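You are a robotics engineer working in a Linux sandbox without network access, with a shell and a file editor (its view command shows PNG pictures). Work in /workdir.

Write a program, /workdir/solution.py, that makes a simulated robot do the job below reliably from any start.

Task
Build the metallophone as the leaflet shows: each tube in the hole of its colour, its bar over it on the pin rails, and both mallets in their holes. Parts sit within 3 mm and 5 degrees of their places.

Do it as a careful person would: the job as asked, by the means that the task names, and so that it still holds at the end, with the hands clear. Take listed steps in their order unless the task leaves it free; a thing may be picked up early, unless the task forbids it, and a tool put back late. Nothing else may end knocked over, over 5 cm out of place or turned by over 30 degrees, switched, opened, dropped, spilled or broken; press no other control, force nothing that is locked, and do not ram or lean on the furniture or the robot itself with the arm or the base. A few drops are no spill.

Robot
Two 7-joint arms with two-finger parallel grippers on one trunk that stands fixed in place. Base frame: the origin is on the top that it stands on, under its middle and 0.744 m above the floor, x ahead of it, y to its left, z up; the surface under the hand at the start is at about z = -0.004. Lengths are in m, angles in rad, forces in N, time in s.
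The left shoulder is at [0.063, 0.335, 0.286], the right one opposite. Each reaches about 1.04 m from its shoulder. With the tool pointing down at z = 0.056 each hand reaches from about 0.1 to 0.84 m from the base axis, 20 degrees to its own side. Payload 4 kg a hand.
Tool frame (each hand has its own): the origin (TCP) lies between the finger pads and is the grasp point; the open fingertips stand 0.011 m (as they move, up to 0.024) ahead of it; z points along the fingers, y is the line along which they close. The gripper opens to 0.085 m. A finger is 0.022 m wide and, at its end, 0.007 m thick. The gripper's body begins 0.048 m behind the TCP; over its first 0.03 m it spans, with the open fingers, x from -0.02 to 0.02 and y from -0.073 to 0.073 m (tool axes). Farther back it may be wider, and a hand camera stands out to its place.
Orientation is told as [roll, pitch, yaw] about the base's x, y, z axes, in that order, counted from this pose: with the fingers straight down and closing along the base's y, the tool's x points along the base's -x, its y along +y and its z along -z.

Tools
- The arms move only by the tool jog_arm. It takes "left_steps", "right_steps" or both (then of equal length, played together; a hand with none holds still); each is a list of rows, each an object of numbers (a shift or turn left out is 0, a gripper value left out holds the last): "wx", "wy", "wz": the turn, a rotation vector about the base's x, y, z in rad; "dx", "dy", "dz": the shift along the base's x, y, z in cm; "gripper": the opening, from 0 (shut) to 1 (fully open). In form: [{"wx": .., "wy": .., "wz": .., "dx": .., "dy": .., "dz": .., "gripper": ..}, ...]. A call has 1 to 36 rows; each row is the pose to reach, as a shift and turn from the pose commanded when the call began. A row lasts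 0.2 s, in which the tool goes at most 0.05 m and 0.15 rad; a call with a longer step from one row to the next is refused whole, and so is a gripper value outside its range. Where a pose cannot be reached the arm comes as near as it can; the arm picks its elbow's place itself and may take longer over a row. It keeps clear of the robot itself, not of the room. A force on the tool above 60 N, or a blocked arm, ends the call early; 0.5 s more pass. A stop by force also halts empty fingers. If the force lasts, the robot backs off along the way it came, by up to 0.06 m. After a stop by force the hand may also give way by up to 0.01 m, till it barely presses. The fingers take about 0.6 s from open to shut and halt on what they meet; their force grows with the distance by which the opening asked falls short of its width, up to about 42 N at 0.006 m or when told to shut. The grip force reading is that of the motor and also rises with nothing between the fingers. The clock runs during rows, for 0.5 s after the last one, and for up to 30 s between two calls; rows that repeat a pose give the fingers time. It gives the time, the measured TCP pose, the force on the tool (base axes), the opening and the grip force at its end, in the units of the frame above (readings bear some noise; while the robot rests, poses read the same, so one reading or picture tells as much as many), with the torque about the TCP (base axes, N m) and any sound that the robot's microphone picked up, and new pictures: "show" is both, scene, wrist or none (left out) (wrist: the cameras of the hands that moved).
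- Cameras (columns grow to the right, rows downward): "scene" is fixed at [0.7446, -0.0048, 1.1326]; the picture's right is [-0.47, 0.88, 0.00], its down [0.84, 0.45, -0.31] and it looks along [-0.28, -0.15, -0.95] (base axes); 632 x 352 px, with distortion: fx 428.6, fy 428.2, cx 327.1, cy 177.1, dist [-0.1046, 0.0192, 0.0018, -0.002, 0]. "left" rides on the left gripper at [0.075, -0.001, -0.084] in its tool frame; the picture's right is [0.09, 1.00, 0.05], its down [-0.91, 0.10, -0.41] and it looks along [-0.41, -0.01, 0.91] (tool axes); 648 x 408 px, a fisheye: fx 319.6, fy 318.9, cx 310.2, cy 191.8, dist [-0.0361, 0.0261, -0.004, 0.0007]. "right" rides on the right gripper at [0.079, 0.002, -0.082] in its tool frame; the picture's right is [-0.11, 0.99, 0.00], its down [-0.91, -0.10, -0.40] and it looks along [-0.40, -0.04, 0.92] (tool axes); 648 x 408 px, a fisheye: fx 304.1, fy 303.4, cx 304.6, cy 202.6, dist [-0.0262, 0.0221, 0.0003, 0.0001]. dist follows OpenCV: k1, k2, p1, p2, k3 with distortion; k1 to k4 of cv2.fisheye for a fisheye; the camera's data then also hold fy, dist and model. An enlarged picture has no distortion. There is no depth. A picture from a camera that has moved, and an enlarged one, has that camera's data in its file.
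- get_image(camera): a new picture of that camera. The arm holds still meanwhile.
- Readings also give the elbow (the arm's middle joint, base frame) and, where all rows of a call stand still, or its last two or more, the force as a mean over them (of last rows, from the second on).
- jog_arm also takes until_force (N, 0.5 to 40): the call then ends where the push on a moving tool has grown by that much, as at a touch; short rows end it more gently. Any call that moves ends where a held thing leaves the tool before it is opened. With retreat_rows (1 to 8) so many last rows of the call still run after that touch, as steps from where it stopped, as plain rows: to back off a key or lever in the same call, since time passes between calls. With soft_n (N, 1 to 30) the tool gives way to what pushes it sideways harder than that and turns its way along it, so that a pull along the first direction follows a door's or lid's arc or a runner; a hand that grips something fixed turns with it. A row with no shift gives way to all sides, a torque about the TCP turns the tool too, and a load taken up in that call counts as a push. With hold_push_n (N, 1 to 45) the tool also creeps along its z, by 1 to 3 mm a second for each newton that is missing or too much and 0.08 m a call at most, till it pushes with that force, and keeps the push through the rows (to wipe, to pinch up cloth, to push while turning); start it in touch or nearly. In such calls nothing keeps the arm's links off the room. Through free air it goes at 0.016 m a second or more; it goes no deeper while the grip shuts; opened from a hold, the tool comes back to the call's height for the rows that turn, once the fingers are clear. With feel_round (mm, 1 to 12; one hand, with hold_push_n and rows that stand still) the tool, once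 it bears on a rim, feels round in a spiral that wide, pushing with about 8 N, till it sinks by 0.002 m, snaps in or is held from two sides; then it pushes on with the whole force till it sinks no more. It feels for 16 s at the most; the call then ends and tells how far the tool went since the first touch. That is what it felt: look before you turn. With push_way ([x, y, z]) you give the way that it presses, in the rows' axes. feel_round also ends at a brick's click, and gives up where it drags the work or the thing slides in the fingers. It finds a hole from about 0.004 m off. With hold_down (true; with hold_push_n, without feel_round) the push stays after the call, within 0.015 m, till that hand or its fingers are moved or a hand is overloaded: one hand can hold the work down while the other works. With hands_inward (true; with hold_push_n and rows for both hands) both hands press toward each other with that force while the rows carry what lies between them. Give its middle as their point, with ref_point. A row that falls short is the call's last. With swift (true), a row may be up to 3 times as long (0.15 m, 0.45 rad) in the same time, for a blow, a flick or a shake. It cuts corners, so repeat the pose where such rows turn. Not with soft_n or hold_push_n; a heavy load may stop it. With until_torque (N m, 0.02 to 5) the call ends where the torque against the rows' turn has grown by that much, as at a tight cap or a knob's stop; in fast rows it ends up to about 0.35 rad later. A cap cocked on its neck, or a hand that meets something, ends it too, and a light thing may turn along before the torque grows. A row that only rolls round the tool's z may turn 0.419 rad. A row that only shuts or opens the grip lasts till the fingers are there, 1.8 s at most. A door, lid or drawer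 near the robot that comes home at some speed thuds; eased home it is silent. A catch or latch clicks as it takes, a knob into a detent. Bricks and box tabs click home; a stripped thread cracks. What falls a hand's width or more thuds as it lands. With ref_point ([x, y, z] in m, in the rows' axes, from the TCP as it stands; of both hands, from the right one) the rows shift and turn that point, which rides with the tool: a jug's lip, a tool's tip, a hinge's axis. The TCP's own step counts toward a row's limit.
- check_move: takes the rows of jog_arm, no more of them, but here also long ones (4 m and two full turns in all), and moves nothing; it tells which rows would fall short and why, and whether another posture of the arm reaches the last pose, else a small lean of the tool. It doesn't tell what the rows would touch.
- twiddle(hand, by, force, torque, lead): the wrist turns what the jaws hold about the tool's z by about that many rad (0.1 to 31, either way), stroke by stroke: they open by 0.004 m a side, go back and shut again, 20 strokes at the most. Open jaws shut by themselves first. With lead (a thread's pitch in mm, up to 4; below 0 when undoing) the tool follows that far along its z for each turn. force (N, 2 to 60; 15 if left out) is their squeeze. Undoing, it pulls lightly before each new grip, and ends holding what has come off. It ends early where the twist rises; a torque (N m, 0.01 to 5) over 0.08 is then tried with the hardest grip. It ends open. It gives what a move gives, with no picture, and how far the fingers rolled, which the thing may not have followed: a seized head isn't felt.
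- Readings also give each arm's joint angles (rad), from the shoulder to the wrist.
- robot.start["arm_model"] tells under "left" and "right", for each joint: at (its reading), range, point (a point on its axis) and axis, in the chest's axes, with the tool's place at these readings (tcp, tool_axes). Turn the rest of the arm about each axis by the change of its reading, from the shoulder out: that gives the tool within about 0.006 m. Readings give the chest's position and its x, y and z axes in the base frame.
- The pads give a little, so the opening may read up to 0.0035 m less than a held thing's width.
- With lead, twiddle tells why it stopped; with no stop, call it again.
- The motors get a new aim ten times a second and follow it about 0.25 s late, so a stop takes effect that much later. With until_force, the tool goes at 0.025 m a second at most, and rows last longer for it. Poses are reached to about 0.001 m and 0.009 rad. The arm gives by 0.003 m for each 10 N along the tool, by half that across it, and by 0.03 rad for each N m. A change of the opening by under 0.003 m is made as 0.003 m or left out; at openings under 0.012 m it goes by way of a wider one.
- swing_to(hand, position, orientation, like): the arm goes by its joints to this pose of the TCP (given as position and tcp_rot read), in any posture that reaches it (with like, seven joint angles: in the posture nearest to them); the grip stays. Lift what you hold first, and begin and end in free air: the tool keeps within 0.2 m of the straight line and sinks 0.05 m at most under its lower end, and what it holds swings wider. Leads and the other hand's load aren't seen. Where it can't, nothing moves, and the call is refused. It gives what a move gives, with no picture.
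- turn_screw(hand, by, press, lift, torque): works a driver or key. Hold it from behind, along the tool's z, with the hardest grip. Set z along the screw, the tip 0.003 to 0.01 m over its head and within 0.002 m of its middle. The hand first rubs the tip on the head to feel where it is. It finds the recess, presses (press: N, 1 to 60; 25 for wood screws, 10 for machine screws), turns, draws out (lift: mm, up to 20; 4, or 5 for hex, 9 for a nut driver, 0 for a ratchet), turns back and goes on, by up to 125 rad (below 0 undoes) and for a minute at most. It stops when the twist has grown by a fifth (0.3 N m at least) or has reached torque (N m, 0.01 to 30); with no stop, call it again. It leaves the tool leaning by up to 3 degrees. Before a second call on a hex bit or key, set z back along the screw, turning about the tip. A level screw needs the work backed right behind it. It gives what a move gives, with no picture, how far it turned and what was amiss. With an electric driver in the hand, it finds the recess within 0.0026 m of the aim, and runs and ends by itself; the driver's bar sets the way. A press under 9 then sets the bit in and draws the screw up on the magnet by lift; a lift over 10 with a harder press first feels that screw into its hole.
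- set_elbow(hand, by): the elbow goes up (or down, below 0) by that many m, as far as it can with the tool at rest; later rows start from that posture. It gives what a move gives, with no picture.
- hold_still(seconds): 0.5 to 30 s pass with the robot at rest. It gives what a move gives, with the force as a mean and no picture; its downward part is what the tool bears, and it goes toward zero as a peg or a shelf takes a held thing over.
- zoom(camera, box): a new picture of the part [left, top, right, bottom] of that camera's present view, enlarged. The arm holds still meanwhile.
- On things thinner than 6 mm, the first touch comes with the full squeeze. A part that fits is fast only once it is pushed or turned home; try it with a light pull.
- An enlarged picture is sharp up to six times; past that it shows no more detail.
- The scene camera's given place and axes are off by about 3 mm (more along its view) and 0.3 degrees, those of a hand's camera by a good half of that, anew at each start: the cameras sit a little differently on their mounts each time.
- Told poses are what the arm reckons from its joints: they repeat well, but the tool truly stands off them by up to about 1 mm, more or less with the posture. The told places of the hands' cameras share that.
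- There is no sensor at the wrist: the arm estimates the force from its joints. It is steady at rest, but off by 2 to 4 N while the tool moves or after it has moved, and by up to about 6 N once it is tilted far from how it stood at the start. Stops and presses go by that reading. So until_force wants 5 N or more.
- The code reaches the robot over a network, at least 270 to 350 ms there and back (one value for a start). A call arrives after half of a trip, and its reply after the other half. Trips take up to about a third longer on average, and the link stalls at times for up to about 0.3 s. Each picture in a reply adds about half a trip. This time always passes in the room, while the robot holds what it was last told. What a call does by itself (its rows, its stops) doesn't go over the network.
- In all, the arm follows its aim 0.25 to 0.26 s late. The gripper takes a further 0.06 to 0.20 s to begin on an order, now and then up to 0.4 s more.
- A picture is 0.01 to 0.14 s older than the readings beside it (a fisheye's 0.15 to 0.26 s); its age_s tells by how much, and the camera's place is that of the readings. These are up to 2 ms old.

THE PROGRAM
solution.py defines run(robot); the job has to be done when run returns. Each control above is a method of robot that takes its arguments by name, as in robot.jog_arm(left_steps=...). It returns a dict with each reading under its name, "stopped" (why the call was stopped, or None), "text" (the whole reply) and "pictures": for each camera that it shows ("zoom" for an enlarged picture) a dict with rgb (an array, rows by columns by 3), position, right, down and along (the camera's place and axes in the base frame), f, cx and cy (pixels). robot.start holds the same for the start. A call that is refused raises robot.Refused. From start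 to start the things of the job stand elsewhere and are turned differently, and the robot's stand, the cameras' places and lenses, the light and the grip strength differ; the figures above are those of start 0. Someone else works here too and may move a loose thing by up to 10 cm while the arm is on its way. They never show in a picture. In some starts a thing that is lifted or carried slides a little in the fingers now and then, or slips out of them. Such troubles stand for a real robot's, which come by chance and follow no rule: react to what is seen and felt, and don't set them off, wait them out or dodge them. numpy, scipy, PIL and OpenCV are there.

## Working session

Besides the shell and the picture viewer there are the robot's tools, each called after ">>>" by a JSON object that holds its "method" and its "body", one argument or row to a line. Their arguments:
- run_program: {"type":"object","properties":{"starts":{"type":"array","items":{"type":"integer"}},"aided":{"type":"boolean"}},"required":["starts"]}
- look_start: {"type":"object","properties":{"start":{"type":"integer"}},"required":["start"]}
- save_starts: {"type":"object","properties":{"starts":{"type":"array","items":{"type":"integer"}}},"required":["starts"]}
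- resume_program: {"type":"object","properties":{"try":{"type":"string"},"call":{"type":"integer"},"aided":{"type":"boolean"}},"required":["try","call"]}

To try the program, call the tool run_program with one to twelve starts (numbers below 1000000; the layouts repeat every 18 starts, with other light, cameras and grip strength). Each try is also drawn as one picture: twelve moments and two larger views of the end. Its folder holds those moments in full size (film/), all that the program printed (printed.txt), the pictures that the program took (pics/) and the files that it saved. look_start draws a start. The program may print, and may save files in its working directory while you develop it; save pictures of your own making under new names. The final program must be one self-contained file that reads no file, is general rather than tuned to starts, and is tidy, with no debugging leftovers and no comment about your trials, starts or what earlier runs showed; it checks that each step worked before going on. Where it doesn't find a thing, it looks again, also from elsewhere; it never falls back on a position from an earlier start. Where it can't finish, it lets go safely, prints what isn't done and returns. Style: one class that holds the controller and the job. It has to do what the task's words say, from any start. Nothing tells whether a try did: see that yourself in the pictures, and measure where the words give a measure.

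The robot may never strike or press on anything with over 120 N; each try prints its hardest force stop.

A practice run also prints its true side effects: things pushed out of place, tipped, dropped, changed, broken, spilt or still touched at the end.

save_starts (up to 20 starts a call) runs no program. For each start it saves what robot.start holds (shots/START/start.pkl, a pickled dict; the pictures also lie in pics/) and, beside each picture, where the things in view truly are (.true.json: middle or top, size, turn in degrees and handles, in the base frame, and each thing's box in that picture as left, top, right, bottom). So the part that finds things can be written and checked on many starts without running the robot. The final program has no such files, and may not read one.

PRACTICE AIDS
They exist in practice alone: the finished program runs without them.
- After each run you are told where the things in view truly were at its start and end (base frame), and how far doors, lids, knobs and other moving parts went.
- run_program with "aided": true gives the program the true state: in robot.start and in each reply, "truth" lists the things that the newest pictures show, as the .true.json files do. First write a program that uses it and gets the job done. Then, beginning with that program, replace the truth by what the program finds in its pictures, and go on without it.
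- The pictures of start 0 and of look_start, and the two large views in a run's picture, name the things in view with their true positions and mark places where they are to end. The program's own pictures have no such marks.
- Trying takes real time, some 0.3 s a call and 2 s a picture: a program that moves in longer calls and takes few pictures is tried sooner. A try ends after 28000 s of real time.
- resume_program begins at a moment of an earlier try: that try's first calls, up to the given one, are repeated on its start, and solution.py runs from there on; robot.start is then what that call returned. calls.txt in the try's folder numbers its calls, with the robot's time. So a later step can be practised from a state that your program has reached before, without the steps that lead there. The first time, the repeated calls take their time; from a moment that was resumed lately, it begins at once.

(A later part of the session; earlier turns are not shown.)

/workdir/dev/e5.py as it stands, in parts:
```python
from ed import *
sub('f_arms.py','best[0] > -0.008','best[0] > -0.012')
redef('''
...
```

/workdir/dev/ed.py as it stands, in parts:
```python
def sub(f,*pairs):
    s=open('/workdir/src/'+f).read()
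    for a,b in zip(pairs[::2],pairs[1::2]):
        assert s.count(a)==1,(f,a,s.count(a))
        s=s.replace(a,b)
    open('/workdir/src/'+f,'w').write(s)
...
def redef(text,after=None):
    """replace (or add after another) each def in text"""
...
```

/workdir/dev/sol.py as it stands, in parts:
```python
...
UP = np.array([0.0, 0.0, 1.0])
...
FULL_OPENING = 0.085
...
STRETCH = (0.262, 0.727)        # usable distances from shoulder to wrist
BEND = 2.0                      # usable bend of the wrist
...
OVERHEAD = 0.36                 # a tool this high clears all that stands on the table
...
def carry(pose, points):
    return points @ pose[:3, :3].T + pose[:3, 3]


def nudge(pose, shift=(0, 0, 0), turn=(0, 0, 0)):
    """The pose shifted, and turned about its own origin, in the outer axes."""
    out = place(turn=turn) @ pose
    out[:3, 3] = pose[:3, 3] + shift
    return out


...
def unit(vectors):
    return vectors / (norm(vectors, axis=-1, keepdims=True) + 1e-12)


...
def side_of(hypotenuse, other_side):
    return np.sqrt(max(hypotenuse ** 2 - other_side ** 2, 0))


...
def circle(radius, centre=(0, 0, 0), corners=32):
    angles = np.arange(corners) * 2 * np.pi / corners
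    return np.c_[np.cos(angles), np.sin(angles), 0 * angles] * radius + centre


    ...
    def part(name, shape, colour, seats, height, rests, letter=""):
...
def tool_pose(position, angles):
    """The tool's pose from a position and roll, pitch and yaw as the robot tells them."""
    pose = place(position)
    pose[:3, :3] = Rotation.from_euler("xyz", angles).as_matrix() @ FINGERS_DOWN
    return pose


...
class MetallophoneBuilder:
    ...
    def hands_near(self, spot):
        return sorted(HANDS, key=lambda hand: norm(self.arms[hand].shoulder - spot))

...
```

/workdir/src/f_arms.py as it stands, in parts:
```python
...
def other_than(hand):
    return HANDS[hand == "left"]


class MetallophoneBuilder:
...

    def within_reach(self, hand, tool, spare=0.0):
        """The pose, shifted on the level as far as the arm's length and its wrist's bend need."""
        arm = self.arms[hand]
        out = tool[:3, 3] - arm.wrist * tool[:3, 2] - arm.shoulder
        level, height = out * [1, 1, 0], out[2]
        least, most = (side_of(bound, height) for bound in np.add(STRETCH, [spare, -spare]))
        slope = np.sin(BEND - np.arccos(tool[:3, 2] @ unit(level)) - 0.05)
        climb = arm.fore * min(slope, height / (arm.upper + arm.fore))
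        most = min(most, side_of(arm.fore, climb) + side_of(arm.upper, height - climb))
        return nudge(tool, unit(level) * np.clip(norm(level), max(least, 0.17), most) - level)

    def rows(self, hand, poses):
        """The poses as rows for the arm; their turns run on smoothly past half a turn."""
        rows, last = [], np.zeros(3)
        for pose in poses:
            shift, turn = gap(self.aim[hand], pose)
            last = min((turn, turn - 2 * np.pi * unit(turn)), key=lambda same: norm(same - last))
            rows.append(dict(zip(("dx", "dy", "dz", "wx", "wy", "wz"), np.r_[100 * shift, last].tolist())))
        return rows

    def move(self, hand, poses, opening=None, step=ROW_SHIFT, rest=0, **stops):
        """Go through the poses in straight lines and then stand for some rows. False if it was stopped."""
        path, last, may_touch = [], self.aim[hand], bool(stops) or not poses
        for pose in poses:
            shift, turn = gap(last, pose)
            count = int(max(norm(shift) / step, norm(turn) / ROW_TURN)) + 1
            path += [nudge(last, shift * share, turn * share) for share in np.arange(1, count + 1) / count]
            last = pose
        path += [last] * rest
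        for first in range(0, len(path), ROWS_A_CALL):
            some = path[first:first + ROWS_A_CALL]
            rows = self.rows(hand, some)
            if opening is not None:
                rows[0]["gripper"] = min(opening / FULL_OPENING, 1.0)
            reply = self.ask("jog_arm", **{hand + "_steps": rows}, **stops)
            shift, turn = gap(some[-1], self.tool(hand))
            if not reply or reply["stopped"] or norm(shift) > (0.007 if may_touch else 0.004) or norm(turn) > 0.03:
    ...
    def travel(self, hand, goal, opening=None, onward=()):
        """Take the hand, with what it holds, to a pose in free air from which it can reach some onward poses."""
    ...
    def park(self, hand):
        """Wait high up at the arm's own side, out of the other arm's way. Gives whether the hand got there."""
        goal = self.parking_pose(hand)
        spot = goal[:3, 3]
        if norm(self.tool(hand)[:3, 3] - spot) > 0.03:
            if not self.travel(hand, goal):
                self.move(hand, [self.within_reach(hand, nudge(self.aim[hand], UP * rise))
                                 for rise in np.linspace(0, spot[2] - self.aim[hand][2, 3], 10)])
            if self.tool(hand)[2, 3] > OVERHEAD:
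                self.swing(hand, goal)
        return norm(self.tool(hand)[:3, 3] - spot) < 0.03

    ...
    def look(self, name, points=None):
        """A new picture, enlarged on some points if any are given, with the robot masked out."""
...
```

```bash
cd /workdir && cat src/h_plan.py src/z_tail.py; sed -n 1,140p src/i_work.py
```

```text
    # ------------------------------------------------------------ planning

    def strain(self, hand, tool, rise):
        """How awkward a pose, and the one that far above it, are for the arm; infinite beyond its limits."""
        spare = np.array([[(posture.stretch - STRETCH[0]) / 0.04, (STRETCH[1] - posture.stretch) / 0.02,
                           (2.9 - abs(posture.twist)) / 0.7, (BEND - posture.bend) / 0.15, (posture.bend - 0.3) / 0.3]
                          for posture in (self.posture(hand, tool), self.posture(hand, nudge(tool, UP * rise)))]).min(0)
        if spare.min() < 0 or any(hand == other and np.allclose(tool, pose, atol=0.12) and
                                  norm(gap(tool, pose)[0]) < 0.02 for other, pose in self.unreached):
            return np.inf
        lean = np.arccos(min(-tool[2, 2], 1))
        return max(lean, 3 * lean - 1.6) + ((1 - spare).clip(0) ** 2).sum()

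    def crowding(self, grasp, part, bodies):
        """How tight the way straight down to a grasp is; infinite where the hand or the arm would touch."""
        column = [nudge(grasp.tool, UP * rise) for rise in np.arange(0, 0.125, 0.012)]
        free = min(hand_room(column, grasp.opening, bodies + self.furniture + [self.arms[grasp.hand].neighbour]).min(),
                   self.arm_room(grasp.hand, [grasp.tool, nudge(grasp.tool, UP * 0.25)], part).min() / 2)
        return np.inf if free < 0.0025 else 0.7 * max(1 - free / 0.014, 0) ** 2

    def grasps(self, part):
        """Costs and ways to take the part as it lies; if need be less deep, off centre or less open."""
        options = []
        for hold, hand in product(part.shape.holds, HANDS):
            beside = [([one], part.pose) for one in part.shape.solids[hold.beside]]
            for deepest, roll in approaches(part, hold):
                cost = self.strain(hand, deepest, HOVER) + 2 * roll + 14 * abs(hold.at[0]) + 0.2 * hold.spare
                cost += 0.02 * abs(self.posture(hand, deepest).twist - self.twist(hand))
                for aside, shy in CONCESSIONS if cost < np.inf else ():
                    tool = deepest @ place((aside, 0, -shy))
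                    if not beside or hand_room([tool], hold.width, beside)[0] > 0.0005:
                        loss = 120 * shy + 300 * abs(aside) + slightness(part, tool, hold.width)
                        options += [(cost + loss + risk,
                                     Record(hand=hand, part=part, tool=tool, grip=grip_on(part, tool), width=hold.width,
                                            opening=min(hold.width + play, FULL_OPENING)))
                                    for play, risk in ((0.01 + 0.008 * roll, 0), (0.005, 2))]
        return options

    def free_seats(self, part):
        """The part's seats that no other part has taken."""
        taken = [other.pose[:3, 3] for other in self.parts if other.seated and other is not part]
        seats = [self.frame.pose @ seat for seat in part.seats]
        return [seat for seat in seats if all(norm(seat[:3, 3] - at) > 0.008 for at in taken)]

    def release_poses(self, grasp, spots):
        """Tool poses that put a grasped part at one of some spots, or else in a seat, and if they turn it round."""
        goals = np.array(spots or self.free_seats(grasp.part))
        tools = goals[:, None] @ turns_about_z(24 if grasp.part.round else 2) @ grasp.grip
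        upright = tools[..., 2, 2] < -np.cos(STEEPEST_LEAN)
        return list(zip(tools[upright], np.nonzero(upright)[1] > 0))

    def releases(self, grasp, spots=()):
        """Ways to let go of a grasped part at one of some spots, or else in a seat, cheapest first.

        Where the fingers can't go all the way down, the part slides the rest; a little farther if it is held askew.
        """
        def surcharge(release):
            planned, utmost = (0.004, 0.01) if spots else (part.shape.drop, part.shape.drop + 0.002)
            heights = np.arange(0, (utmost if self.held else planned) + 0.0005, 0.001)
            under = self.bodies(part, built=[True]) + self.ground
            clear = hand_room([nudge(release.tool, UP * height) for height in heights], release.opening, under) > 0.001
            if not clear[-1]:
                return np.inf
            release.drop = heights[len(clear) - np.argmin(np.r_[clear[::-1], False])]
            return 40 * release.drop + self.crowding(release, part, self.bodies(part, built=[False]))

        hand, part, options, eye = grasp.hand, grasp.part, [], self.camera_now("scene").pose[:3, 3]
        for tool, turned in self.release_poses(grasp, spots):
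            cost = self.strain(hand, tool, part.shape.entry + 0.015) + (1.5 if part.letter and turned else 0)
            cost += 0.03 * abs(self.posture(hand, tool).twist - self.twist(hand)) if self.held else 0
            cost += 2 * max(tool[:3, 2] @ unit((tool[:3, 3] - eye) * [1, 1, 0]), 0) * (part.kind == "mallet")
            options.append((cost, Record(hand=hand, tool=tool, opening=min(grasp.width + 0.006, FULL_OPENING))))
        return cheapest_first(options, surcharge)

    def plans(self, part, spots=(), patience=None):
        """Grasps that serve to take the part and to put it at one of some spots, or else in a seat, cheapest first.

        A fallen tube is never seated at once, for the fingers would hold it too loosely.
        With patience, only so many of the easiest grasps are looked into.
        """
        def surcharge(grasp):
            on_table, on_rack = (hand_room([grasp.tool], grasp.opening, low)[0] < 0.0008
                                 for low in (self.ground[:1], self.ground))
            cost = np.inf if on_table else 4 * on_rack + self.crowding(grasp, part, self.bodies(part))
            if cost < np.inf:
                more, grasp.release = next(self.releases(grasp, spots), (np.inf, None))
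                cost += more
            return cost

        options = self.grasps(part) if spots or part.kind != "tube" or part.pose[2, 2] > 0.9 else []
        options = (option for option in sorted(options, key=first_item) if self.release_poses(option[1], spots))
        return cheapest_first(list(islice(options, patience)), surcharge)

    def effort(self, part):
        return np.inf if part.seated or part.pose is None else next((cost for cost, _ in self.plans(part)), np.inf)

    def free_spots(self, part, rest):
        """Poses, well apart, in which the part could rest on the table among the other things, the roomiest first.

        What rolls is kept far from the table's front edge.
        """
        front = -0.13 if part.round else -0.27
        places = carry(self.frame.pose, lattice(spread(0.5, 0.03), np.arange(front, 0.28, 0.03), [0]))
        places[:, 2] = self.table + 0.005
        places = places[clearance(places, 0, [self.work_area]) < 0]
        yaws = [0] if part.round and rest[2, 2] > 0.9 else bearing(self.frame.pose[:3, 0]) + np.arange(8) * np.pi / 4
        poses = [place((*at[:2], self.table), UP * yaw) @ rest for at, yaw in product(places, yaws)]
        floors = np.array([carry(pose, part.skin) for pose in poses]) * [1, 1, 0] + UP * (self.table + 0.005)
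        obstacles, spots = self.bodies(part) + self.furniture + self.ground[1:], []
        room = clearance(np.hstack([floors, floors + UP * 0.09]), 0, obstacles, 0.08).min(1)
        room *= clearance(floors, 0, [self.work_area], 0.08).max(1) < 0.04
        for apart, index in product((0.08, 0.04), np.argsort(-room)[:(room > 0.015).sum()]):
            if len(spots) < 60 and all(norm(gap(poses[index], spot), axis=1) @ [1, 0.05] > apart for spot in spots):
                spots.append(poses[index])
        return spots

    def stopovers(self, part, rest, onward=()):
        """Free spots on the table from which the part could go on to one of the onward spots, or else to a seat.

        A rail may also be let go on one of its lower edges, from where it tips upright.
        """
        here, spots = part.pose, []
        for spot in self.free_spots(part, rest):
            part.pose, nearby = spot, sum(norm(gap(spot, other)[0]) < 0.15 for other in spots)
            if nearby < (20 if part.kind == "rail" else 3) and cheapest(self.plans(part, onward, patience=200)):
                spots.append(spot)
        part.pose = here
        rolls = (-0.4, 0.4) if part.kind == "rail" else ()
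        return spots + [spot @ place(UP * 0.0024, (roll, 0, 0)) for spot in spots for roll in rolls]

    def first_with_routes(self, plans):
        """The cheapest of some plans for which there is a way to the part, and on from there."""
        for _, grasp in islice(plans, 60):
            hand, over, twist = grasp.hand, nudge(grasp.tool, UP * HOVER), self.posture(grasp.hand, grasp.tool).twist
            goal = nudge(grasp.release.tool, UP * (grasp.part.shape.entry + 0.015))
            if (self.route(hand, self.aim[hand], self.twist(hand), over, grasp.opening)
                    and self.route(hand, over, twist, goal, grasp.width, grasp.part, grasp.grip)):
                return grasp
        return None

    def choose_grasp(self, part):
        """A grasp that seats the part, else one that lays it out for that, else one that moves it into the open."""
        grasp, spots = self.first_with_routes(self.plans(part)), []
        for rest in (part.rests[0], part.rests[-1]):
            if not grasp:
                spots = self.stopovers(part, rest, spots)
                grasp = self.first_with_routes(self.plans(part, spots))
        return grasp and Record(**vars(grasp), spots=spots)



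def run(robot):
    MetallophoneBuilder(robot).build()
    # ------------------------------------------------------------ measuring from close by

    def measure_loose(self, view, part):
        """Correct the pose of a part that the hand stands over."""
        others, pose = self.bodies(part), part.pose
        _, pose = best_of([view], part.shape, pose, slides(0.005, 0.001), others, 0.0007)
        if not part.round:
            lengthwise = np.outer(spread(0.1, 0.001), np.r_[pose[:3, 0], 0, 0, 0])
            _, pose = best_of([view], part.shape, pose, lengthwise, others, 0.0007, 0.002)
        freedom = ASKEW / 2 if part.disturbed else LEVEL + np.diag([0, 0, 0, 0.03, 0.03, 0]) * (part.kind == "mallet")
        poses = [explore([view], part.shape, guess, freedom, others, 0.6)[1] for guess in (part.pose, pose)]
        scores = [self.evidence([view], part, pose, credit=0.5) - norm(gap(part.pose, pose)[0]) for pose in poses]
        score, pose = max(zip(scores, poses), key=first_item)
        self.note('pick', score, gap(part.pose, pose)); self.show(view, 'pick')#DEV
        self.confirm(part, score > 0.35, "it is no longer where it was seen")
        part.pose = letter_upright([view], part, pose)

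    def measure_lean(self):
        """Find how the held mallet leans between the fingers, which only the end of its shaft tells.

        The hand holds that end before several backgrounds: it alone keeps its place by the tool.
        Where it is behind the mallet's head or out of the hand camera's view, the fixed camera looks.
        """
        hand, part, views = self.held.hand, self.held.part, []
        start, pose = self.aim[hand], inv(self.held.grip)
        tip, span = carry(start @ pose, part.shape.tips[0]), np.vstack([part.skin, circle(0.05, part.shape.tips[0])])
        shows = pose[0, 2] < 0.43 and project(self.camera_now(hand), tip)[1] > 35
        camera = self.held.camera = hand if shows else "scene"
        ray = unit(tip - self.camera_now(camera).pose[:3, 3])
        for background in carry(self.frame.pose, BACKGROUNDS * self.size):
            back = (self.frame.pose[2, 3] + 0.05 - background[2]) / ray[2]
            self.travel(hand, self.within_reach(hand, nudge(start, background + ray * back - tip), 0.005))
            self.check_grip()
            view = self.look(camera, carry(self.tool(hand) @ pose, span))
            view.pose = inv(self.tool(hand)) @ view.pose
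            views.append(view)
        pose = lean_in(views, part.shape, pose, 0.015 * (shows and not self.held.by_shaft))
        self.note('leaned', 0, gap(inv(self.held.grip), pose)); part.pose = pose; [self.show(v, 'lean') for v in views]#DEV
        self.held.grip = inv(pose)

    def measure_held(self, view):
        """The tool's pose on the held part, which may have slid in the fingers. A mallet's tip keeps its line."""
        part, others = self.held.part, self.bodies(self.held.part, built=[True])
        tool = view.told @ inv(self.cameras[view.camera].mount)
        expected = tool @ inv(self.held.grip)
        freedom = in_axes(expected, ABOUT_TIP) if part.kind == "mallet" else in_axes(tool, self.held.play)
        score, pose = explore([view], part.shape, expected, freedom, others)
        self.note('held', score, [c @ tool[:3, :3] for c in gap(expected, pose)]); part.pose = pose; self.show(view, 'held')#DEV
        self.held.tries += 2 * (score < 0.35)
        require(score > 0.35, "it does not show clearly in the fingers")
        part.pose = pose
        return inv(pose) @ tool

    def measure_frame(self, views):
        """Correct the pose of the frame with its rails. Gives whether the pictures show it about where it was."""
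        rails = [part for part in self.parts if part.seated and part.kind == "rail"]
        shape, others = self.assembly(rails), self.bodies(self.frame, *rails)
        pose = fit(views, shape, self.level_frame(), STEADY, others, 0.003)
        score, pose = explore(views, shape, pose, STEADY, others, 0.68)
        self.note('frame', score, gap(self.frame.pose, pose))#DEV
        if score > 0.4:
            self.shift_frame(pose)
        return score > 0.4

    def look_at_work(self, camera, part, seat):
        """An enlarged picture of the part and of the frame round its seat."""
        if self.held:
            part.pose = self.tool(self.held.hand) @ inv(self.held.grip)
        around = carry(self.frame.pose, circle(0.06, (*seat[:2, 3], 0)))
        return self.look(camera, np.vstack([carry(part.pose, part.skin), around]))

    def judge(self, views, part, least=CLEAR):
        """Measure a part on the frame, and note whether it sits in its place with at least so much evidence."""
        pose = part.pose = fit(views, part.shape, part.pose, ASKEW, self.bodies(part), 0.003)
        part.score, bearings = self.evidence(views, part, pose), part.shape.tips + UP * part.shape.entry * part.round
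        seat = min(self.free_seats(part), key=lambda seat: norm(gap(seat, pose)[0]))
        off = min((carry(pose, bearings) - carry(seat, bearings)[::way] for way in (1, -1)), key=norm)
        part.seat = inv(self.frame.pose) @ seat
        print('   judge %s off %.1f %.2f z %.1f tilt %.3f' % (part.name, norm(off[:, :2], axis=1).max() * 1000, part.score, off[:, 2].max() * 1000, np.arccos(pose[2, 2])))#DEV
        part.seated = bool(part.score > least and norm(off[:, :2], axis=1).max() < 0.003
                           and abs(off[:, 2]).max() < 0.004 and pose[2, 2] > np.cos(0.06))
        return part.seated

    def inspect(self, parts):
        """Look closely whether the parts sit in their places, and find out how those lie that don't."""
        views = self.close_ups(parts)
        if not self.measure_frame(views):
            self.look_around()
        for part in parts:
            if not self.judge(views, part):
                self.keep('inspect ' + part.name, views)#DEV
                part.disturbed, part.last_seen = True, part.pose[:3, 3]
                _, part.pose = self.settle(views, part, part.pose)
                self.show(views[-1], 'inspect')#DEV
                if not self.judge(views, part, FAINT) and part.score < SURE:
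                    part.pose = None

    # ------------------------------------------------------------ handling a part

    def check_grip(self):
        hand, part = self.held.hand, self.held.part
        if self.opening(hand) < self.held.opening / 2:
            part.last_seen, part.pose, self.held = self.tool(hand)[:3, 3], None, None
            part.searches = 0
            raise Mishap("it slipped out of the fingers")

    def approach(self, way, rise, opening=None):
        """Bring the hand to that far over a grasp or a release. One that it can't get to is not chosen again."""
        self.park(other_than(way.hand))
        arrived = self.travel(way.hand, nudge(way.tool, UP * rise), opening, [way.tool])
        if self.held:
            self.check_grip()
        if not arrived:
            self.unreached.append((way.hand, way.tool))
            if not self.held:
                self.park(way.hand)
            raise Mishap("the arm could not get there")

    def straighten(self):
        """Set the held mallet upright if it leans in one of the frame's holes, where it would jam."""
        pose = self.held.part.pose
        for shift, _ in (gap(pose, seat) for seat in self.free_seats(self.held.part)):
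            if norm(shift) < 0.015:
                upright = nudge(pose, shift * [1, 1, 0], np.cross(pose[:3, 2], UP))
                self.move(self.held.hand, [upright @ self.held.grip], step=0.002, until_force=TOUCH / 2)

    def lift(self):
        """Draw the held part straight up till it is clear of holes, pins and its neighbours. Leave one that sticks."""
        hand, part = self.held.hand, self.held.part
        start, idle, rises = self.aim[hand], self.readings[hand + "_force"][2], np.arange(0.02, 0.14, 0.005)
        part.pose = start @ inv(self.held.grip)
        skin = carry(part.pose, part.skin) + rises[:, None, None] * UP
        room = clearance(skin, 0, self.bodies(part) + self.furniture, 0.008).min(1)
        top = nudge(start, UP * rises[np.argmax(room > room.max() - 0.001)])
        for _ in range(4):
            self.move(hand, [top], step=0.01, until_force=TOUCH / 2)
            self.check_grip()
            if self.readings[hand + "_force"][2] < min(idle, 0) - 5:
                break
            if not self.readings["stopped"]:
```

```bash
cd /workdir && sed -n 140,360p src/i_work.py
```

```text
            if not self.readings["stopped"]:
                return
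        self.move(hand, [start], until_force=TOUCH)
        self.let_go()
        raise Mishap("it is stuck")

    def pick(self, grasp):
        hand, part, grip = grasp.hand, grasp.part, inv(grasp.part.pose) @ grasp.tool
        self.approach(grasp, HOVER, grasp.opening)
        self.measure_loose(self.look(hand, carry(part.pose, part.skin * 1.3)), part)
        tool = part.pose @ grip
        shift, turn = gap(grasp.tool, tool)
        require(norm(shift) < 0.008 and norm(turn) < 0.15, "it lies otherwise than was thought")
        self.move(hand, [nudge(tool, UP * HOVER / 2), tool], until_force=TOUCH)
        arrived = norm(gap(tool, self.tool(hand))[0]) < 0.003
        if arrived:
            self.set_fingers(hand, 0)
        self.note('closed', (self.opening(hand) - grasp.width) * 1000, gap(tool, self.tool(hand)))#DEV
        if not arrived or abs(self.opening(hand) - grasp.width) > 0.005:
            self.set_fingers(hand, grasp.opening)
            self.move(hand, [nudge(tool, UP * HOVER)])
            self.unreached.append((hand, tool))
            self.confirm(part, False, "the fingers did not close on it")
        self.held = Record(hand=hand, part=part, grip=grip_on(part, tool), width=grasp.width, spots=grasp.spots,
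                           play=IN_HAND + np.diag([0, 0, 0, 0.2 * abs(tool[2, 1]), 0, 0]),
                           by_shaft=part.kind == "mallet" and grasp.width < HEAD_RADII[0],
                           opening=self.opening(hand), camera=hand, tries=0)
        if part.kind == "mallet":
            self.straighten()
        self.lift()

    def line_up(self, seat, lead):
        """By sight, bring the held part's tips just over their hole or pins, plus a sideways lead."""
        def misses(tool):
            return carry(tool @ inv(self.held.grip), part.shape.tips) - carry(ready, part.shape.tips)

        hand, part = self.held.hand, self.held.part
        for turn in range(4):
            view = self.look_at_work(hand, part, seat)
            self.held.grip = self.measure_held(view)
            if not self.measure_frame([view if self.held.camera == hand else self.look_at_work("scene", part, seat)]):
                self.move(hand, [self.within_reach(hand, nudge(self.aim[hand], UP * 0.08))])
                self.follow_frame([self.look(hand), self.look("scene")])
                raise Mishap("the frame is no longer where it was seen")
            ready = nudge(self.frame.pose @ seat, UP * (part.shape.entry + 0.003) + lead)
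            wanted = ready @ self.held.grip
            if turn and (abs(misses(self.tool(hand))) < [0.0007, 0.0007, 0.002]).all():
                return
            require(norm(gap(self.tool(hand), wanted)[1]) < 0.1, "it has turned in the fingers")
            for gain in (1, 0.6, 0.6, 0.6, 0.6, 0.6, 0.6):
                aim = nudge(self.aim[hand], *(gain * change for change in gap(self.tool(hand), wanted)))
                self.move(hand, [aim], step=0.004, rest=1, until_force=TOUCH)
                self.check_grip()
                print('   miss', (misses(self.tool(hand)) * 1000).round(1).tolist())#DEV
                if norm(misses(self.tool(hand))[:, :2], axis=1).max() < 0.0005:
                    break

    def lower(self, seat, drop):
        """Lower the lined-up part to drop over its seat, in stages so short that it can't slide far in the fingers."""
        def binds(depth, wiggle=0.0):
            pose = nudge(aim, -UP * depth) @ inv(self.held.grip)
            twist = wiggle / max(norm(part.shape.tips[0, :2]), 0.01)
            poses = [nudge(pose, wiggle * way, UP * twist * way[0]) for way in circle(1, corners=6) if wiggle] * 2
            arrived = self.move(hand, [one @ self.held.grip for one in (*poses, pose)],
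                                step=0.004 if depth < whole else 0.002, until_force=TOUCH)
            self.check_grip()
            lag, push = self.tool(hand)[2, 3] - top[2, 3] + depth, self.readings[hand + "_force"][2] - idle
            print('   sink %.1f%s lag %.1f force %.1f' % (depth * 1000, ' wiggle' * bool(wiggle), lag * 1000, self.readings[hand + "_force"][2] - idle))#DEV
            return not arrived or push + max(lag / GIVE, 2) > 8

        hand, part = self.held.hand, self.held.part
        aim, top, idle = self.aim[hand], self.tool(hand), self.readings[hand + "_force"][2]
        goal = self.frame.pose @ seat
        whole = gap(goal @ self.held.grip, top)[0][2] - drop
        first = min(whole, 0.011)
        missed = binds(first - 0.004)
        stuck = missed or binds(first)
        grip = self.measure_held(self.look_at_work(hand, part, seat))
        tips = carry(part.pose, part.shape.tips) - carry(goal, part.shape.tips) - UP * part.shape.entry
        print('   entered', (tips * 1000).round(1).tolist())#DEV
        if missed or -tips[:, 2].max() < min(whole - 0.005, 0.0035) or norm(tips[:, :2], axis=1).max() > 0.005:
            self.held.grip = grip
            raise Mishap("it did not go in")
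        for depth in np.linspace(first, whole, 1 + int(np.ceil((whole - first) / 0.015)))[not stuck:]:
            if binds(depth) and (depth < whole or drop > 0.002) and binds(depth, 0.001) and binds(depth, 0.002):
                break

    def let_go(self):
        """Open the fingers a little and draw them away: upwards, or back from a mallet's shaft."""
        hand, by_shaft, self.held = self.held.hand, self.held.by_shaft, None
        away = -0.04 * self.aim[hand][:3, 2] if by_shaft else 0.03 * UP
        self.set_fingers(hand, self.opening(hand) + 0.006)
        self.move(hand, [nudge(self.aim[hand], away)], step=0.015, rest=1)

    def bring_over_seat(self):
        """Choose how the held part is to be seated, and take it there."""
        release = cheapest(self.releases(self.held))
        require(release, "it cannot be seated as it is held")
        self.approach(release, self.held.part.shape.entry + 0.015)
        return release

    def deliver(self):
        """One try at seating the held part. Later tries aim a little to one side or another."""
        hand, part = self.held.hand, self.held.part
        self.held.tries += 1
        release = self.bring_over_seat()
        if part.kind == "mallet":
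            self.measure_lean()
            release = self.bring_over_seat()
        seat = inv(self.frame.pose) @ release.tool @ inv(self.held.grip)
        try:
            self.line_up(seat, release.tool[:3, :2] @ LEADS[(self.held.tries - 1) % len(LEADS)] * [1, 1, 0])
            sag = max(gap(self.frame.pose @ seat @ self.held.grip, release.tool)[0][2] + 0.001, 0)
            self.lower(seat, max(min(release.drop + sag * (release.drop > 0), part.shape.drop), release.drop))
        except Mishap:
            if self.held:
                self.lift()
            raise
        self.let_go()
        part.pose = self.frame.pose @ seat
        views = [self.look_at_work(hand, part, seat)]
        self.show(views[0], 'seated')#DEV
        if not (self.measure_frame(views) and self.judge(views, part)):
            self.inspect([part])
        require(part.seated, "it does not sit in its place")

    def put_down(self):
        """Set the held part down at one of the spots meant for it. Should that fail, any free spot will do."""
        hand, part = self.held.hand, self.held.part
        try:
            release = cheapest(self.releases(self.held, self.held.spots))
            require(release, "there is no place to set it down")
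            self.approach(release, HOVER)
        except Mishap:
            if self.held:
                self.held.spots = self.held.spots + self.free_spots(part, part.rests[-1])[:40]
            raise
        self.move(hand, [nudge(release.tool, UP * release.drop)], step=0.003, until_force=TOUCH / 2)
        part.pose, part.disturbed = release.tool @ inv(self.held.grip), True
        self.let_go()

    def abandon(self):
        """If a hand still holds a part, lower it gently till it rests on something, and let go."""
        if self.held:
            hand, self.held.part.pose = self.held.hand, None
            self.move(hand, [nudge(self.aim[hand], -UP * 0.5)], step=0.005, until_force=TOUCH / 2)
            self.let_go()

    def fetch(self, part):
        """Take the part so that it can be seated. If no such grasp is to be had, take it to lay it out better."""
        if part.pose is None:
            part.searches += 1
            self.look_around()
            require(part.pose is not None, "it is nowhere to be seen")
        if part.disturbed:
            self.examine(part)
        if not part.seated:
            grasp = self.choose_grasp(part)
            print(part.name, grasp and grasp.hand, self.readings['clock'], len(self.robot.log), grasp and (len(grasp.spots), round(float(grasp.width),3), round(float(grasp.tool[2,2]),2)))#DEV
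            if not grasp or grasp.spots: self.keep('relay ' + part.name, [])#DEV
            if not grasp:
                part.last_seen, part.pose = part.pose[:3, 3], None
                raise Mishap("neither hand can take it")
            self.pick(grasp)

    # ------------------------------------------------------------ the job

    def install(self, part):
        """Work on one part till it sits in its place or the tries are used up. The hands end empty."""
        self.unreached = []
        for steps_left in reversed(range(30)):
            try:
                if not self.held:
                    if part.seated or steps_left < 5 or part.pose is None and part.searches >= 5:
                        break
                    self.fetch(part)
                elif self.held.spots:
                    self.put_down()
                elif self.held.tries >= (16 if part.kind == "mallet" else 6) or steps_left < 4:
                    self.held.spots = self.stopovers(part, part.rests[0]) or self.free_spots(part, part.rests[0])
                else:
                    self.deliver()
            except (Mishap, self.robot.Refused) as mishap:
                print(f"{part.name}: {mishap}")
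                print('  !! mishap at', len(self.robot.log))#DEV
        self.abandon()

    def take_step(self, parts):
        """Seat the parts of one of the leaflet's steps, of two like ones the handier first. Gives whether all sit."""
        for _ in range(3):
            for part in sorted(parts, key=self.effort) if len(parts[0].seats) > 1 else parts:
                self.install(part)
            if any(part.seated for part in parts):
                self.inspect([part for part in parts if part.seated])
            if all(part.seated for part in parts):
                return True
        return False

    def build(self):
        """Do the whole job. Whatever stops it, the hands end empty and clear."""
        try:
            require(self.survey() or self.survey(), "the frame was not found")
            queue = iter(self.parts)
            for count in PARTS_A_STEP:
                require(self.take_step(list(islice(queue, count))), "a step of the leaflet could not be finished")
            print("The metallophone is built.")
        except Exception as trouble:
            self.abandon()
            missing = ", ".join(part.name for part in self.parts if not part.seated)
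            print(f"Not done: {trouble}. Not in place: {missing if self.parts else 'all parts'}.")
        for hand in HANDS:
            self.park(hand)
```

```bash
cd /workdir && cat src/b_geometry.py; cat dev/t77.py | head -40; cat dev/smoke.py | head -60
```

```text
# ---------------------------------------------------------------- poses and solids

def place(position=(0, 0, 0), turn=(0, 0, 0)):
    """A 4 x 4 pose from a position and a rotation vector."""
    pose = np.eye(4)
    pose[:3, :3] = cv2.Rodrigues(np.array(turn, float))[0]
    pose[:3, 3] = position
    return pose


def carry(pose, points):
    return points @ pose[:3, :3].T + pose[:3, 3]


def nudge(pose, shift=(0, 0, 0), turn=(0, 0, 0)):
    """The pose shifted, and turned about its own origin, in the outer axes."""
    out = place(turn=turn) @ pose
    out[:3, 3] = pose[:3, 3] + shift
    return out


def gap(start, end):
    """The shift and the turn that nudge one pose into another."""
    return end[:3, 3] - start[:3, 3], Rotation.from_matrix(end[:3, :3] @ start[:3, :3].T).as_rotvec()


@lru_cache
def turns_about_z(count):
    return np.array([place(turn=UP * 2 * np.pi * index / count) for index in range(count)])


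def unit(vectors):
    return vectors / (norm(vectors, axis=-1, keepdims=True) + 1e-12)


def bearing(vectors):
    return np.arctan2(vectors[..., 1], vectors[..., 0])


def side_of(hypotenuse, other_side):
    return np.sqrt(max(hypotenuse ** 2 - other_side ** 2, 0))


def lattice(*axes):
    return np.stack(np.meshgrid(*axes, indexing="ij"), -1).reshape(-1, len(axes)).astype(float)


def spread(reach, step):
    count = int(round(reach / step))
    return np.arange(-count, count + 1) * step


def circle(radius, centre=(0, 0, 0), corners=32):
    angles = np.arange(corners) * 2 * np.pi / corners
    return np.c_[np.cos(angles), np.sin(angles), 0 * angles] * radius + centre


def rectangle(half_x, half_y, centre=(0, 0, 0)):
    return np.array([[1, 1, 0], [-1, 1, 0], [-1, -1, 0], [1, -1, 0]]) * [half_x, half_y, 0] + centre


def along_loop(loop, spacing):
    """Evenly spaced points on a closed polygon, and its direction at each."""
    sides = np.roll(loop, -1, 0) - loop
    ends = np.r_[0, np.cumsum(norm(sides, axis=1))]
    count = max(int(ends[-1] / spacing), 16)
    stations = (np.arange(count) + 0.37) * ends[-1] / count
    side = np.searchsorted(ends, stations, "right") - 1
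    ways = unit(sides[side])
    return loop[side] + ways * (stations - ends[side])[:, None], ways


def solid(points):
    """The convex hull of some points."""
    planes = np.unique(ConvexHull(points).equations.round(7), axis=0)
    return Record(points=points, planes=planes, low=points.min(0), high=points.max(0))


def block(half_x, half_y, bottom, top, at=(0, 0)):
    return solid(np.vstack([rectangle(half_x, half_y, (*at, z)) for z in (bottom, top)]))


def lathe(profile, at=(0, 0), corners=32):
    """An upright convex solid of revolution, from (radius, height) pairs."""
    return solid(np.vstack([circle(radius, (*at, z), corners) for radius, z in profile]))


def clearance(centres, radii, bodies, enough=0.03):
    """How far each sphere is from the bodies, which are (solids, pose) pairs."""
    radii = np.broadcast_to(radii, centres.shape[:-1])
    room = np.full(radii.shape, enough)
    for solids, pose in bodies:
        corners = carry(pose, np.vstack([one.points for one in solids]))
        outside = np.maximum(corners.min(0) - centres, centres - corners.max(0))
        near = outside.max(-1) < radii + enough
        local = carry(inv(pose), centres[near])
        for one in solids if len(local) else ():
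            distance = (local @ one.planes[:, :3].T + one.planes[:, 3]).max(1)
            to_box = norm(local - local.clip(one.low, one.high), axis=1)
            distance = np.where(to_box > 0, np.maximum(distance, to_box), distance)
            room[near] = np.minimum(room[near], distance - radii[near])
    return room


def hidden(points, eye, bodies, skin=0.0):
    """Which points lie behind the bodies, grown by a skin, when seen from the eye."""
    behind = np.zeros(len(points), bool)
    for solids, pose in bodies:
        start = carry(inv(pose), eye)
        rays = carry(inv(pose), points) - start
        ways = unit(rays)
        for one in solids:
            middle = (one.low + one.high) / 2 - start
            bound = norm(one.high - one.low) / 2 + abs(skin)
            near = np.flatnonzero((middle @ middle - (ways @ middle) ** 2 < bound ** 2) & ~behind)
            rate = rays[near] @ one.planes[:, :3].T + 1e-12
            meet = -(one.planes[:, :3] @ start + one.planes[:, 3] - skin) / rate
            enter = np.where(rate < 0, meet, 0).max(1, initial=0)
            behind[near] = enter < np.where(rate > 0, meet, 1).min(1, initial=1)
    return behind


def silhouette(one, eye):
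    """The corners of a solid that make its outline for the eye."""
    normal = one.planes[np.argmax(one.planes @ np.r_[eye, 1]), :3]
    first = unit(np.cross(normal, np.eye(3)[np.argmin(abs(normal))]))
    rays = one.points - eye
    flat = rays @ np.c_[first, np.cross(normal, first)] / (rays @ normal)[:, None]
    flat = (flat - flat.mean(0)).astype(np.float32)
    return one.points[cv2.convexHull(flat, returnPoints=False)[:, 0]]


def thinned(path, shift, turn):
    """Drop poses from a path as far as the steps that remain stay this short."""
    kept = [path[0]]
    for pose, after in zip(path[1:], path[2:]):
        if any(norm(change) >= most for change, most in zip(gap(kept[-1], after), (shift, turn))):
            kept.append(pose)
        elif unit(pose[:3, 3] - kept[-1][:3, 3]) @ (leg := after[:3, 3] - pose[:3, 3]) < 0.9 * norm(leg) - 0.001:
            kept.append(pose)
    return kept[1:] + [path[-1]]


def in_axes(pose, changes):
    """Rows of shifts and turns, given in the axes of a pose, in the outer axes."""
    return changes @ np.kron(np.eye(2), pose[:3, :3].T)


def cheapest_first(options, surcharge):
    """Yield (cost, option) pairs by rising cost; the slow surcharge is only worked out for those in question."""
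    queue = sorted((cost, index, False) for index, (cost, _) in enumerate(options) if cost < np.inf)
    while queue:
        cost, index, complete = heappop(queue)
        if complete:
            yield cost, options[index][1]
        elif (cost := cost + surcharge(options[index][1])) < np.inf:
            heappush(queue, (cost, index, True))


def cheapest(ranked):
    return next((option for _, option in ranked), None)


def first_item(items):
    return items[0]


# random moves of small tubes: how many end under the frame, or where no grasp is planned
from w import *
import time
from multiprocessing import Pool
def fresh(a):
    b=pickle.load(open('/tmp/f_%d_%d.pkl'%a,'rb'))
    for p,q in zip(b.parts,make_parts(b.size)):
        vars(p).update({k:v for k,v in vars(q).items() if k not in('pose','score')})
    b.unreached=[];b.held=None
    for h in HANDS:
        b.aim[h]=b.parking_pose(h)
    return b
def cases(a,n,seed=0):
    rng=np.random.default_rng(a[1]+seed)
    while n:
        b=fresh(a);i=int(rng.integers(4,8));p=b.parts[i]
        for q in b.parts[:i]: q.seat=q.seats[0];q.pose=b.frame.pose@q.seat;q.seated=True
        t=rng.random()*6.283;p.pose=nudge(p.pose,np.array([np.cos(t),np.sin(t),0])*rng.uniform(.05,.1))
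        pts=carry(p.pose,np.array([[0,0,z] for z in np.linspace(p.shape.tips[0,2]+.004,0,5)]))
        if clearance(pts,.016,b.bodies(p)+b.furniture+b.ground[1:]).min()<0.003: continue
        n-=1;yield b,p
def one(a):
    out=[]
    for b,p in cases(a,40):
        x,y,_=carry(inv(b.frame.pose),p.pose[:3,3]);d=max(abs(x)-.1853*b.size,abs(y)-.0777*b.size)
        g=next(b.plans(p),None) if d>0 else None
        out.append((a[1],p.name,round(x*1000),round(y*1000),round(d*1000),g is not None))
    return out
if __name__=='__main__':
    R=sum(Pool(2).map(one,ALL,1),[])
    print(len(R),'under',sum(r[4]<=0 for r in R),'edge',sum(0<r[4]<16 for r in R),'no plan, open',sum(r[4]>=16 and not r[5] for r in R))
    print([r[:5] for r in R if not r[5] or r[4]<16])
# smoke.py RUN START [old]: replay a recorded try through the present code
from ov import *
import sol,io,contextlib
MetallophoneBuilder.show=MetallophoneBuilder.keep=MetallophoneBuilder.note=lambda*a:0
if len(sys.argv)>3: sol.PARTS_A_STEP=(8,2,8,2)
r=Replay(rundir(int(sys.argv[1]),int(sys.argv[2])));s=io.StringIO()
try:
    with contextlib.redirect_stdout(s): sol.run(r)
except Done as e: print(e)
print(r.at,len(r.log),s.getvalue().split('\n')[-2])
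```

```bash
cd /workdir && ls; ls tries 2>/dev/null | tail -20; cat dev/sum.sh; grep -c '!! check\|!! no route' */027_*/printed.txt 2>/dev/null
```

```text
__pycache__
dev
final_031.py
pics
runs
shots
solution.py
src
src_017
src_019
src_023
src_026
src_027
src_028
src_029
src_030
src_031
start0
v
#!/bin/bash
# sum.sh RUN [width]: the notable lines of each try
for d in /workdir/runs/$(printf %03d $1)_*; do echo "== ${d##*_}"; grep -E '!!|^[a-z]+ [a-z]+: |CRASH|Error|File "|Not done|is built|^real' $d/printed.txt | grep -v 'mishap at' | cut -c1-${2:-130} | head -${3:-25}; done
runs/027_start136/printed.txt:0
runs/027_start137/printed.txt:0
runs/027_start142/printed.txt:0
runs/027_start143/printed.txt:0
runs/027_start144/printed.txt:0
runs/027_start145/printed.txt:0
runs/027_start148/printed.txt:0
runs/027_start149/printed.txt:0
runs/027_start151/printed.txt:0
runs/027_start152/printed.txt:0
runs/027_start153/printed.txt:0
runs/027_start161/printed.txt:0
```

```bash
cd /workdir/dev && cat > /tmp/e.py <<'E'
from ed import *
redef('''
    def within_reach(self, hand, tool, spare=0.0):
        """The pose, shifted on the level or set more upright as far as the arm's length and its wrist's bend need."""
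        arm = self.arms[hand]
        out = tool[:3, 3] - arm.wrist * tool[:3, 2] - arm.shoulder
        level, height = out * [1, 1, 0], out[2]
        least, most = (side_of(bound, height) for bound in np.add(STRETCH, [spare, -spare]))
        droop = np.arccos(tool[:3, 2] @ unit(level))
        climb = arm.fore * min(np.sin(BEND - droop - 0.05), height / (arm.upper + arm.fore))
        bent = side_of(arm.fore, climb) + side_of(arm.upper, height - climb)
        if bent < norm(level) and droop > BEND:
            return self.within_reach(hand, nudge(tool, turn=0.02 * unit(np.cross(UP, tool[:3, 2]))), spare)
        return nudge(tool, unit(level) * np.clip(norm(level), max(least, 0.17), min(most, bent)) - level)

    def look_down_on(self, hand, target, twist, height=OVERHEAD, lean=0.0):
        """Take the hand's camera to where it sees the target from above, or as near as the arm comes."""
        out = target - self.arms[hand].shoulder
        tool = tool_pose(np.r_[target[:2], height], (0, -lean, np.arctan2(out[1], out[0]) + np.pi + twist))
        camera = tool @ self.cameras[hand].mount
        ray = camera[:3, :3] @ [0, -0.15, 1]
        tool[:3, 3] += target - camera[:3, 3] - ray * (target[2] - camera[2, 3]) / ray[2]
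        tool[0, 3] = max(tool[0, 3], 0.2 + 0.3 * max(tool[0, 2], 0))
        goal = self.within_reach(hand, tool, 0.025)
        self.park(other_than(hand))
        return self.travel(hand, goal, FULL_OPENING) or self.park(hand) and self.travel(hand, goal, FULL_OPENING)

    def close_ups(self, parts):
        """Enlarged pictures of some parts from three sides, by the nearer hand if it can get there."""
        spots = np.vstack([carry(part.pose, part.skin) for part in parts])
        middle, views = spots.mean(0), []
        hands = self.hands_near(middle)
        for twist in np.array([2.0, 0.0, -2.0]) * np.sign(self.twist(hands[0])):
            hand = next((hand for hand in hands if self.look_down_on(hand, middle, twist)), hands[0])
            views.append(self.look(hand, np.vstack([spots, circle(0.08, middle)])))
        return views
''')
sub('f_arms.py','if self.tool(hand)[2, 3] > OVERHEAD:','if self.tool(hand)[2, 3] > OVERHEAD - 0.04:')
E
PYTHONPATH=. python3 /tmp/e.py && ./mk.sh && grep -n "look_down_on" ../src/*.py; sed -n 415,440p ../runs/031_start187/calls.txt | cut -c1-200; cat w.py | head -30; cat rec.py
```

```text
2000 solution.py
../src/f_arms.py:285:    def look_down_on(self, hand, target, twist, height=OVERHEAD, lean=0.0):
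../src/g_survey.py:30:            self.look_down_on(hand, spot, np.clip(self.twist(hand), -2.3, 2.3))
../src/g_survey.py:82:                self.look_down_on(hand, target, way * twist, lean=lean)
../src/g_survey.py:291:            hand = next((hand for hand in hands if self.look_down_on(hand, middle, twist)), hands[0])
415 918.6 s zoom
416 921.3 s jog_arm
417 923.0 s jog_arm
418 924.6 s jog_arm
419 925.2 s check_move
420 929.9 s jog_arm
421 931.9 s set_elbow
422 935.5 s jog_arm
423 936.6 s jog_arm
424 938.2 s jog_arm
425 938.7 s check_move
426 939.0 s zoom
427 939.5 s check_move
428 939.8 s zoom
429 940.4 s check_move
430 940.7 s zoom
431 949.1 s jog_arm
432 949.4 s check_move
433 949.8 s check_move
434 950.1 s zoom
435 950.6 s check_move
436 950.9 s zoom
437 951.5 s check_move
438 951.8 s zoom
439 952.7 s check_move
440 953.0 s get_image
# world(run, start): the builder after the recorded survey, with its wide views
from ov import *
import os,io,contextlib
def world(n,st,fresh=False):
    f=f'/tmp/w_{n}_{st}.pkl'
    if os.path.exists(f) and not fresh: return pickle.load(open(f,'rb'))
    r=Replay(rundir(n,st));b=MetallophoneBuilder(r);b.note=b.show=None
    def stop(views,*a,**k): b.views=views;raise Done()
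    b.find_parts=stop
    with contextlib.redirect_stdout(io.StringIO()):
        try: b.survey()
        except Done: pass
    del b.find_parts
    for v in b.views: v.fields={}
    b.robot=None;pickle.dump(b,open(f,'wb'));return b
def picks(n,st):
    "where each part was first picked"
    S=shown(rundir(n,st));ks=sorted(S);out={}
    for k0,k in zip(ks,ks[1:]):
        if S[k0][2]=='pick' and S[k][-1]: out.setdefault(S[k][-1],S[k0][8][S[k][-1]][0])
    return out
ALL=[(17,s) for s in range(28,36)]+[(23,s) for s in (72,73,77,81)]

# ---- development recorder
import pickle as _pickle, time as _time, traceback as _tb
np.set_printoptions(precision=4, suppress=True, linewidth=200)
_run = run
class _Rec:
    def __init__(s, robot):
        s.shown = []; s._r = robot; s.start = robot.start; s.Refused = robot.Refused; s.log = [('start', {}, s._strip(robot.start), 0)]
    def _strip(s, r):
        r = dict(r); r['pictures'] = {c: {k: v for k, v in p.items() if k != 'rgb'} for c, p in r.get('pictures', {}).items()}
        return r
    def __getattr__(s, name):
        def call(**kw):
            t = _time.time()
            try: r = getattr(s._r, name)(**kw)
            except s.Refused as e:
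                s.log.append((name, kw, str(e), 0)); print('  !! refused', len(s.log)-1, name, e); raise
            s.log.append((name, kw, s._strip(r), _time.time() - t))
            if r['stopped']: print('  !! stopped', len(s.log)-1, r['stopped'][:150])
            for line in r['text'].split('\n'):
                if name != 'check_move' and ('reach' in line or 'sound' in line or 'heard' in line): print('  !!', len(s.log)-1, line[:200])
            return r
        return call
def run(robot):
    rec = _Rec(robot); t = _time.time(); c = _time.process_time()
    try: _run(rec)
    except Exception: print('CRASH', _tb.format_exc())
    finally:
        _pickle.dump(rec.log, open('log.pkl', 'wb')); _pickle.dump(rec.shown, open('shown.pkl', 'wb'))
        print('real %.0f cpu %.0f calls %d' % (_time.time() - t, _time.process_time() - c, len(rec.log)))
        print(' ' * 2500)
def _note(self, what, score, change):
    print('   %s %.2f %s %s' % (what, score, (change[0] * 1000).round(1).tolist(), (change[1] * 1000).round().astype(int).tolist()))
def _show(self, view, label):
    things = {p.name: (p.pose, p.seated) for p in self.parts}
    self.robot.shown.append((view.call, label, view.camera, view.pose, np.packbits(view.mask), self.size, self.frame.pose, things, self.held.part.name if self.held else None))
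MetallophoneBuilder.note, MetallophoneBuilder.show = _note, _show
def _keep(self, label, views):
    state = {k: v for k, v in vars(self).items() if k not in ('robot', 'cameras', 'readings')}
    cams = {n: (c.error, c.balance) for n, c in self.cameras.items()}
    vs = [(v.call, v.camera, v.pose, np.packbits(v.mask), v.balance) for v in views]
    _pickle.dump((label, state, cams, vs), open('keep_%04d_%s.pkl' % (len(self.robot.log), label.split()[0]), 'wb'))
MetallophoneBuilder.keep = _keep
```

```bash
cd /workdir/dev && time python3 smoke.py 27 142; cat drop.py; nproc; free -g | head -2
```

```text
559 560 The metallophone is built.
# ---- practice: let parts fall on purpose
_rng = np.random.default_rng(); _dropped = set(); _travel = MetallophoneBuilder.travel; _step = MetallophoneBuilder.take_step
def _dropping(self, hand, goal, opening=None, onward=()):
    part = self.held and self.held.hand == hand and self.held.part
    if part and part.name not in _dropped and any(w in part.name for w in _DROP):
        _dropped.add(part.name)
        path = self.route(hand, self.aim[hand], self.twist(hand), goal, self.opening(hand), part, self.held.grip)
        if path:
            n = min(2 + int(_rng.random() * 7), len(path))
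            self.move(hand, thinned(path[:n], ROW_SHIFT, ROW_TURN))
            print('  !! DROP', part.name, n, len(path), self.tool(hand)[:3, 3])
            self.set_fingers(hand, self.opening(hand) + 0.008); self.set_fingers(hand, 0)
            return False
    return _travel(self, hand, goal, opening, onward)
MetallophoneBuilder.travel = _dropping
MetallophoneBuilder.take_step = lambda self, parts: (_step(self, [p for p in parts if any(w in p.name for w in _DO)]) if any(w in p.name for w in _DO for p in parts) else 0) or True
2
               total        used        free      shared  buff/cache   available
Mem:               3           0           3           0           0           3
real	2m45.137s
user	2m48.448s
sys	0m0.671s
```

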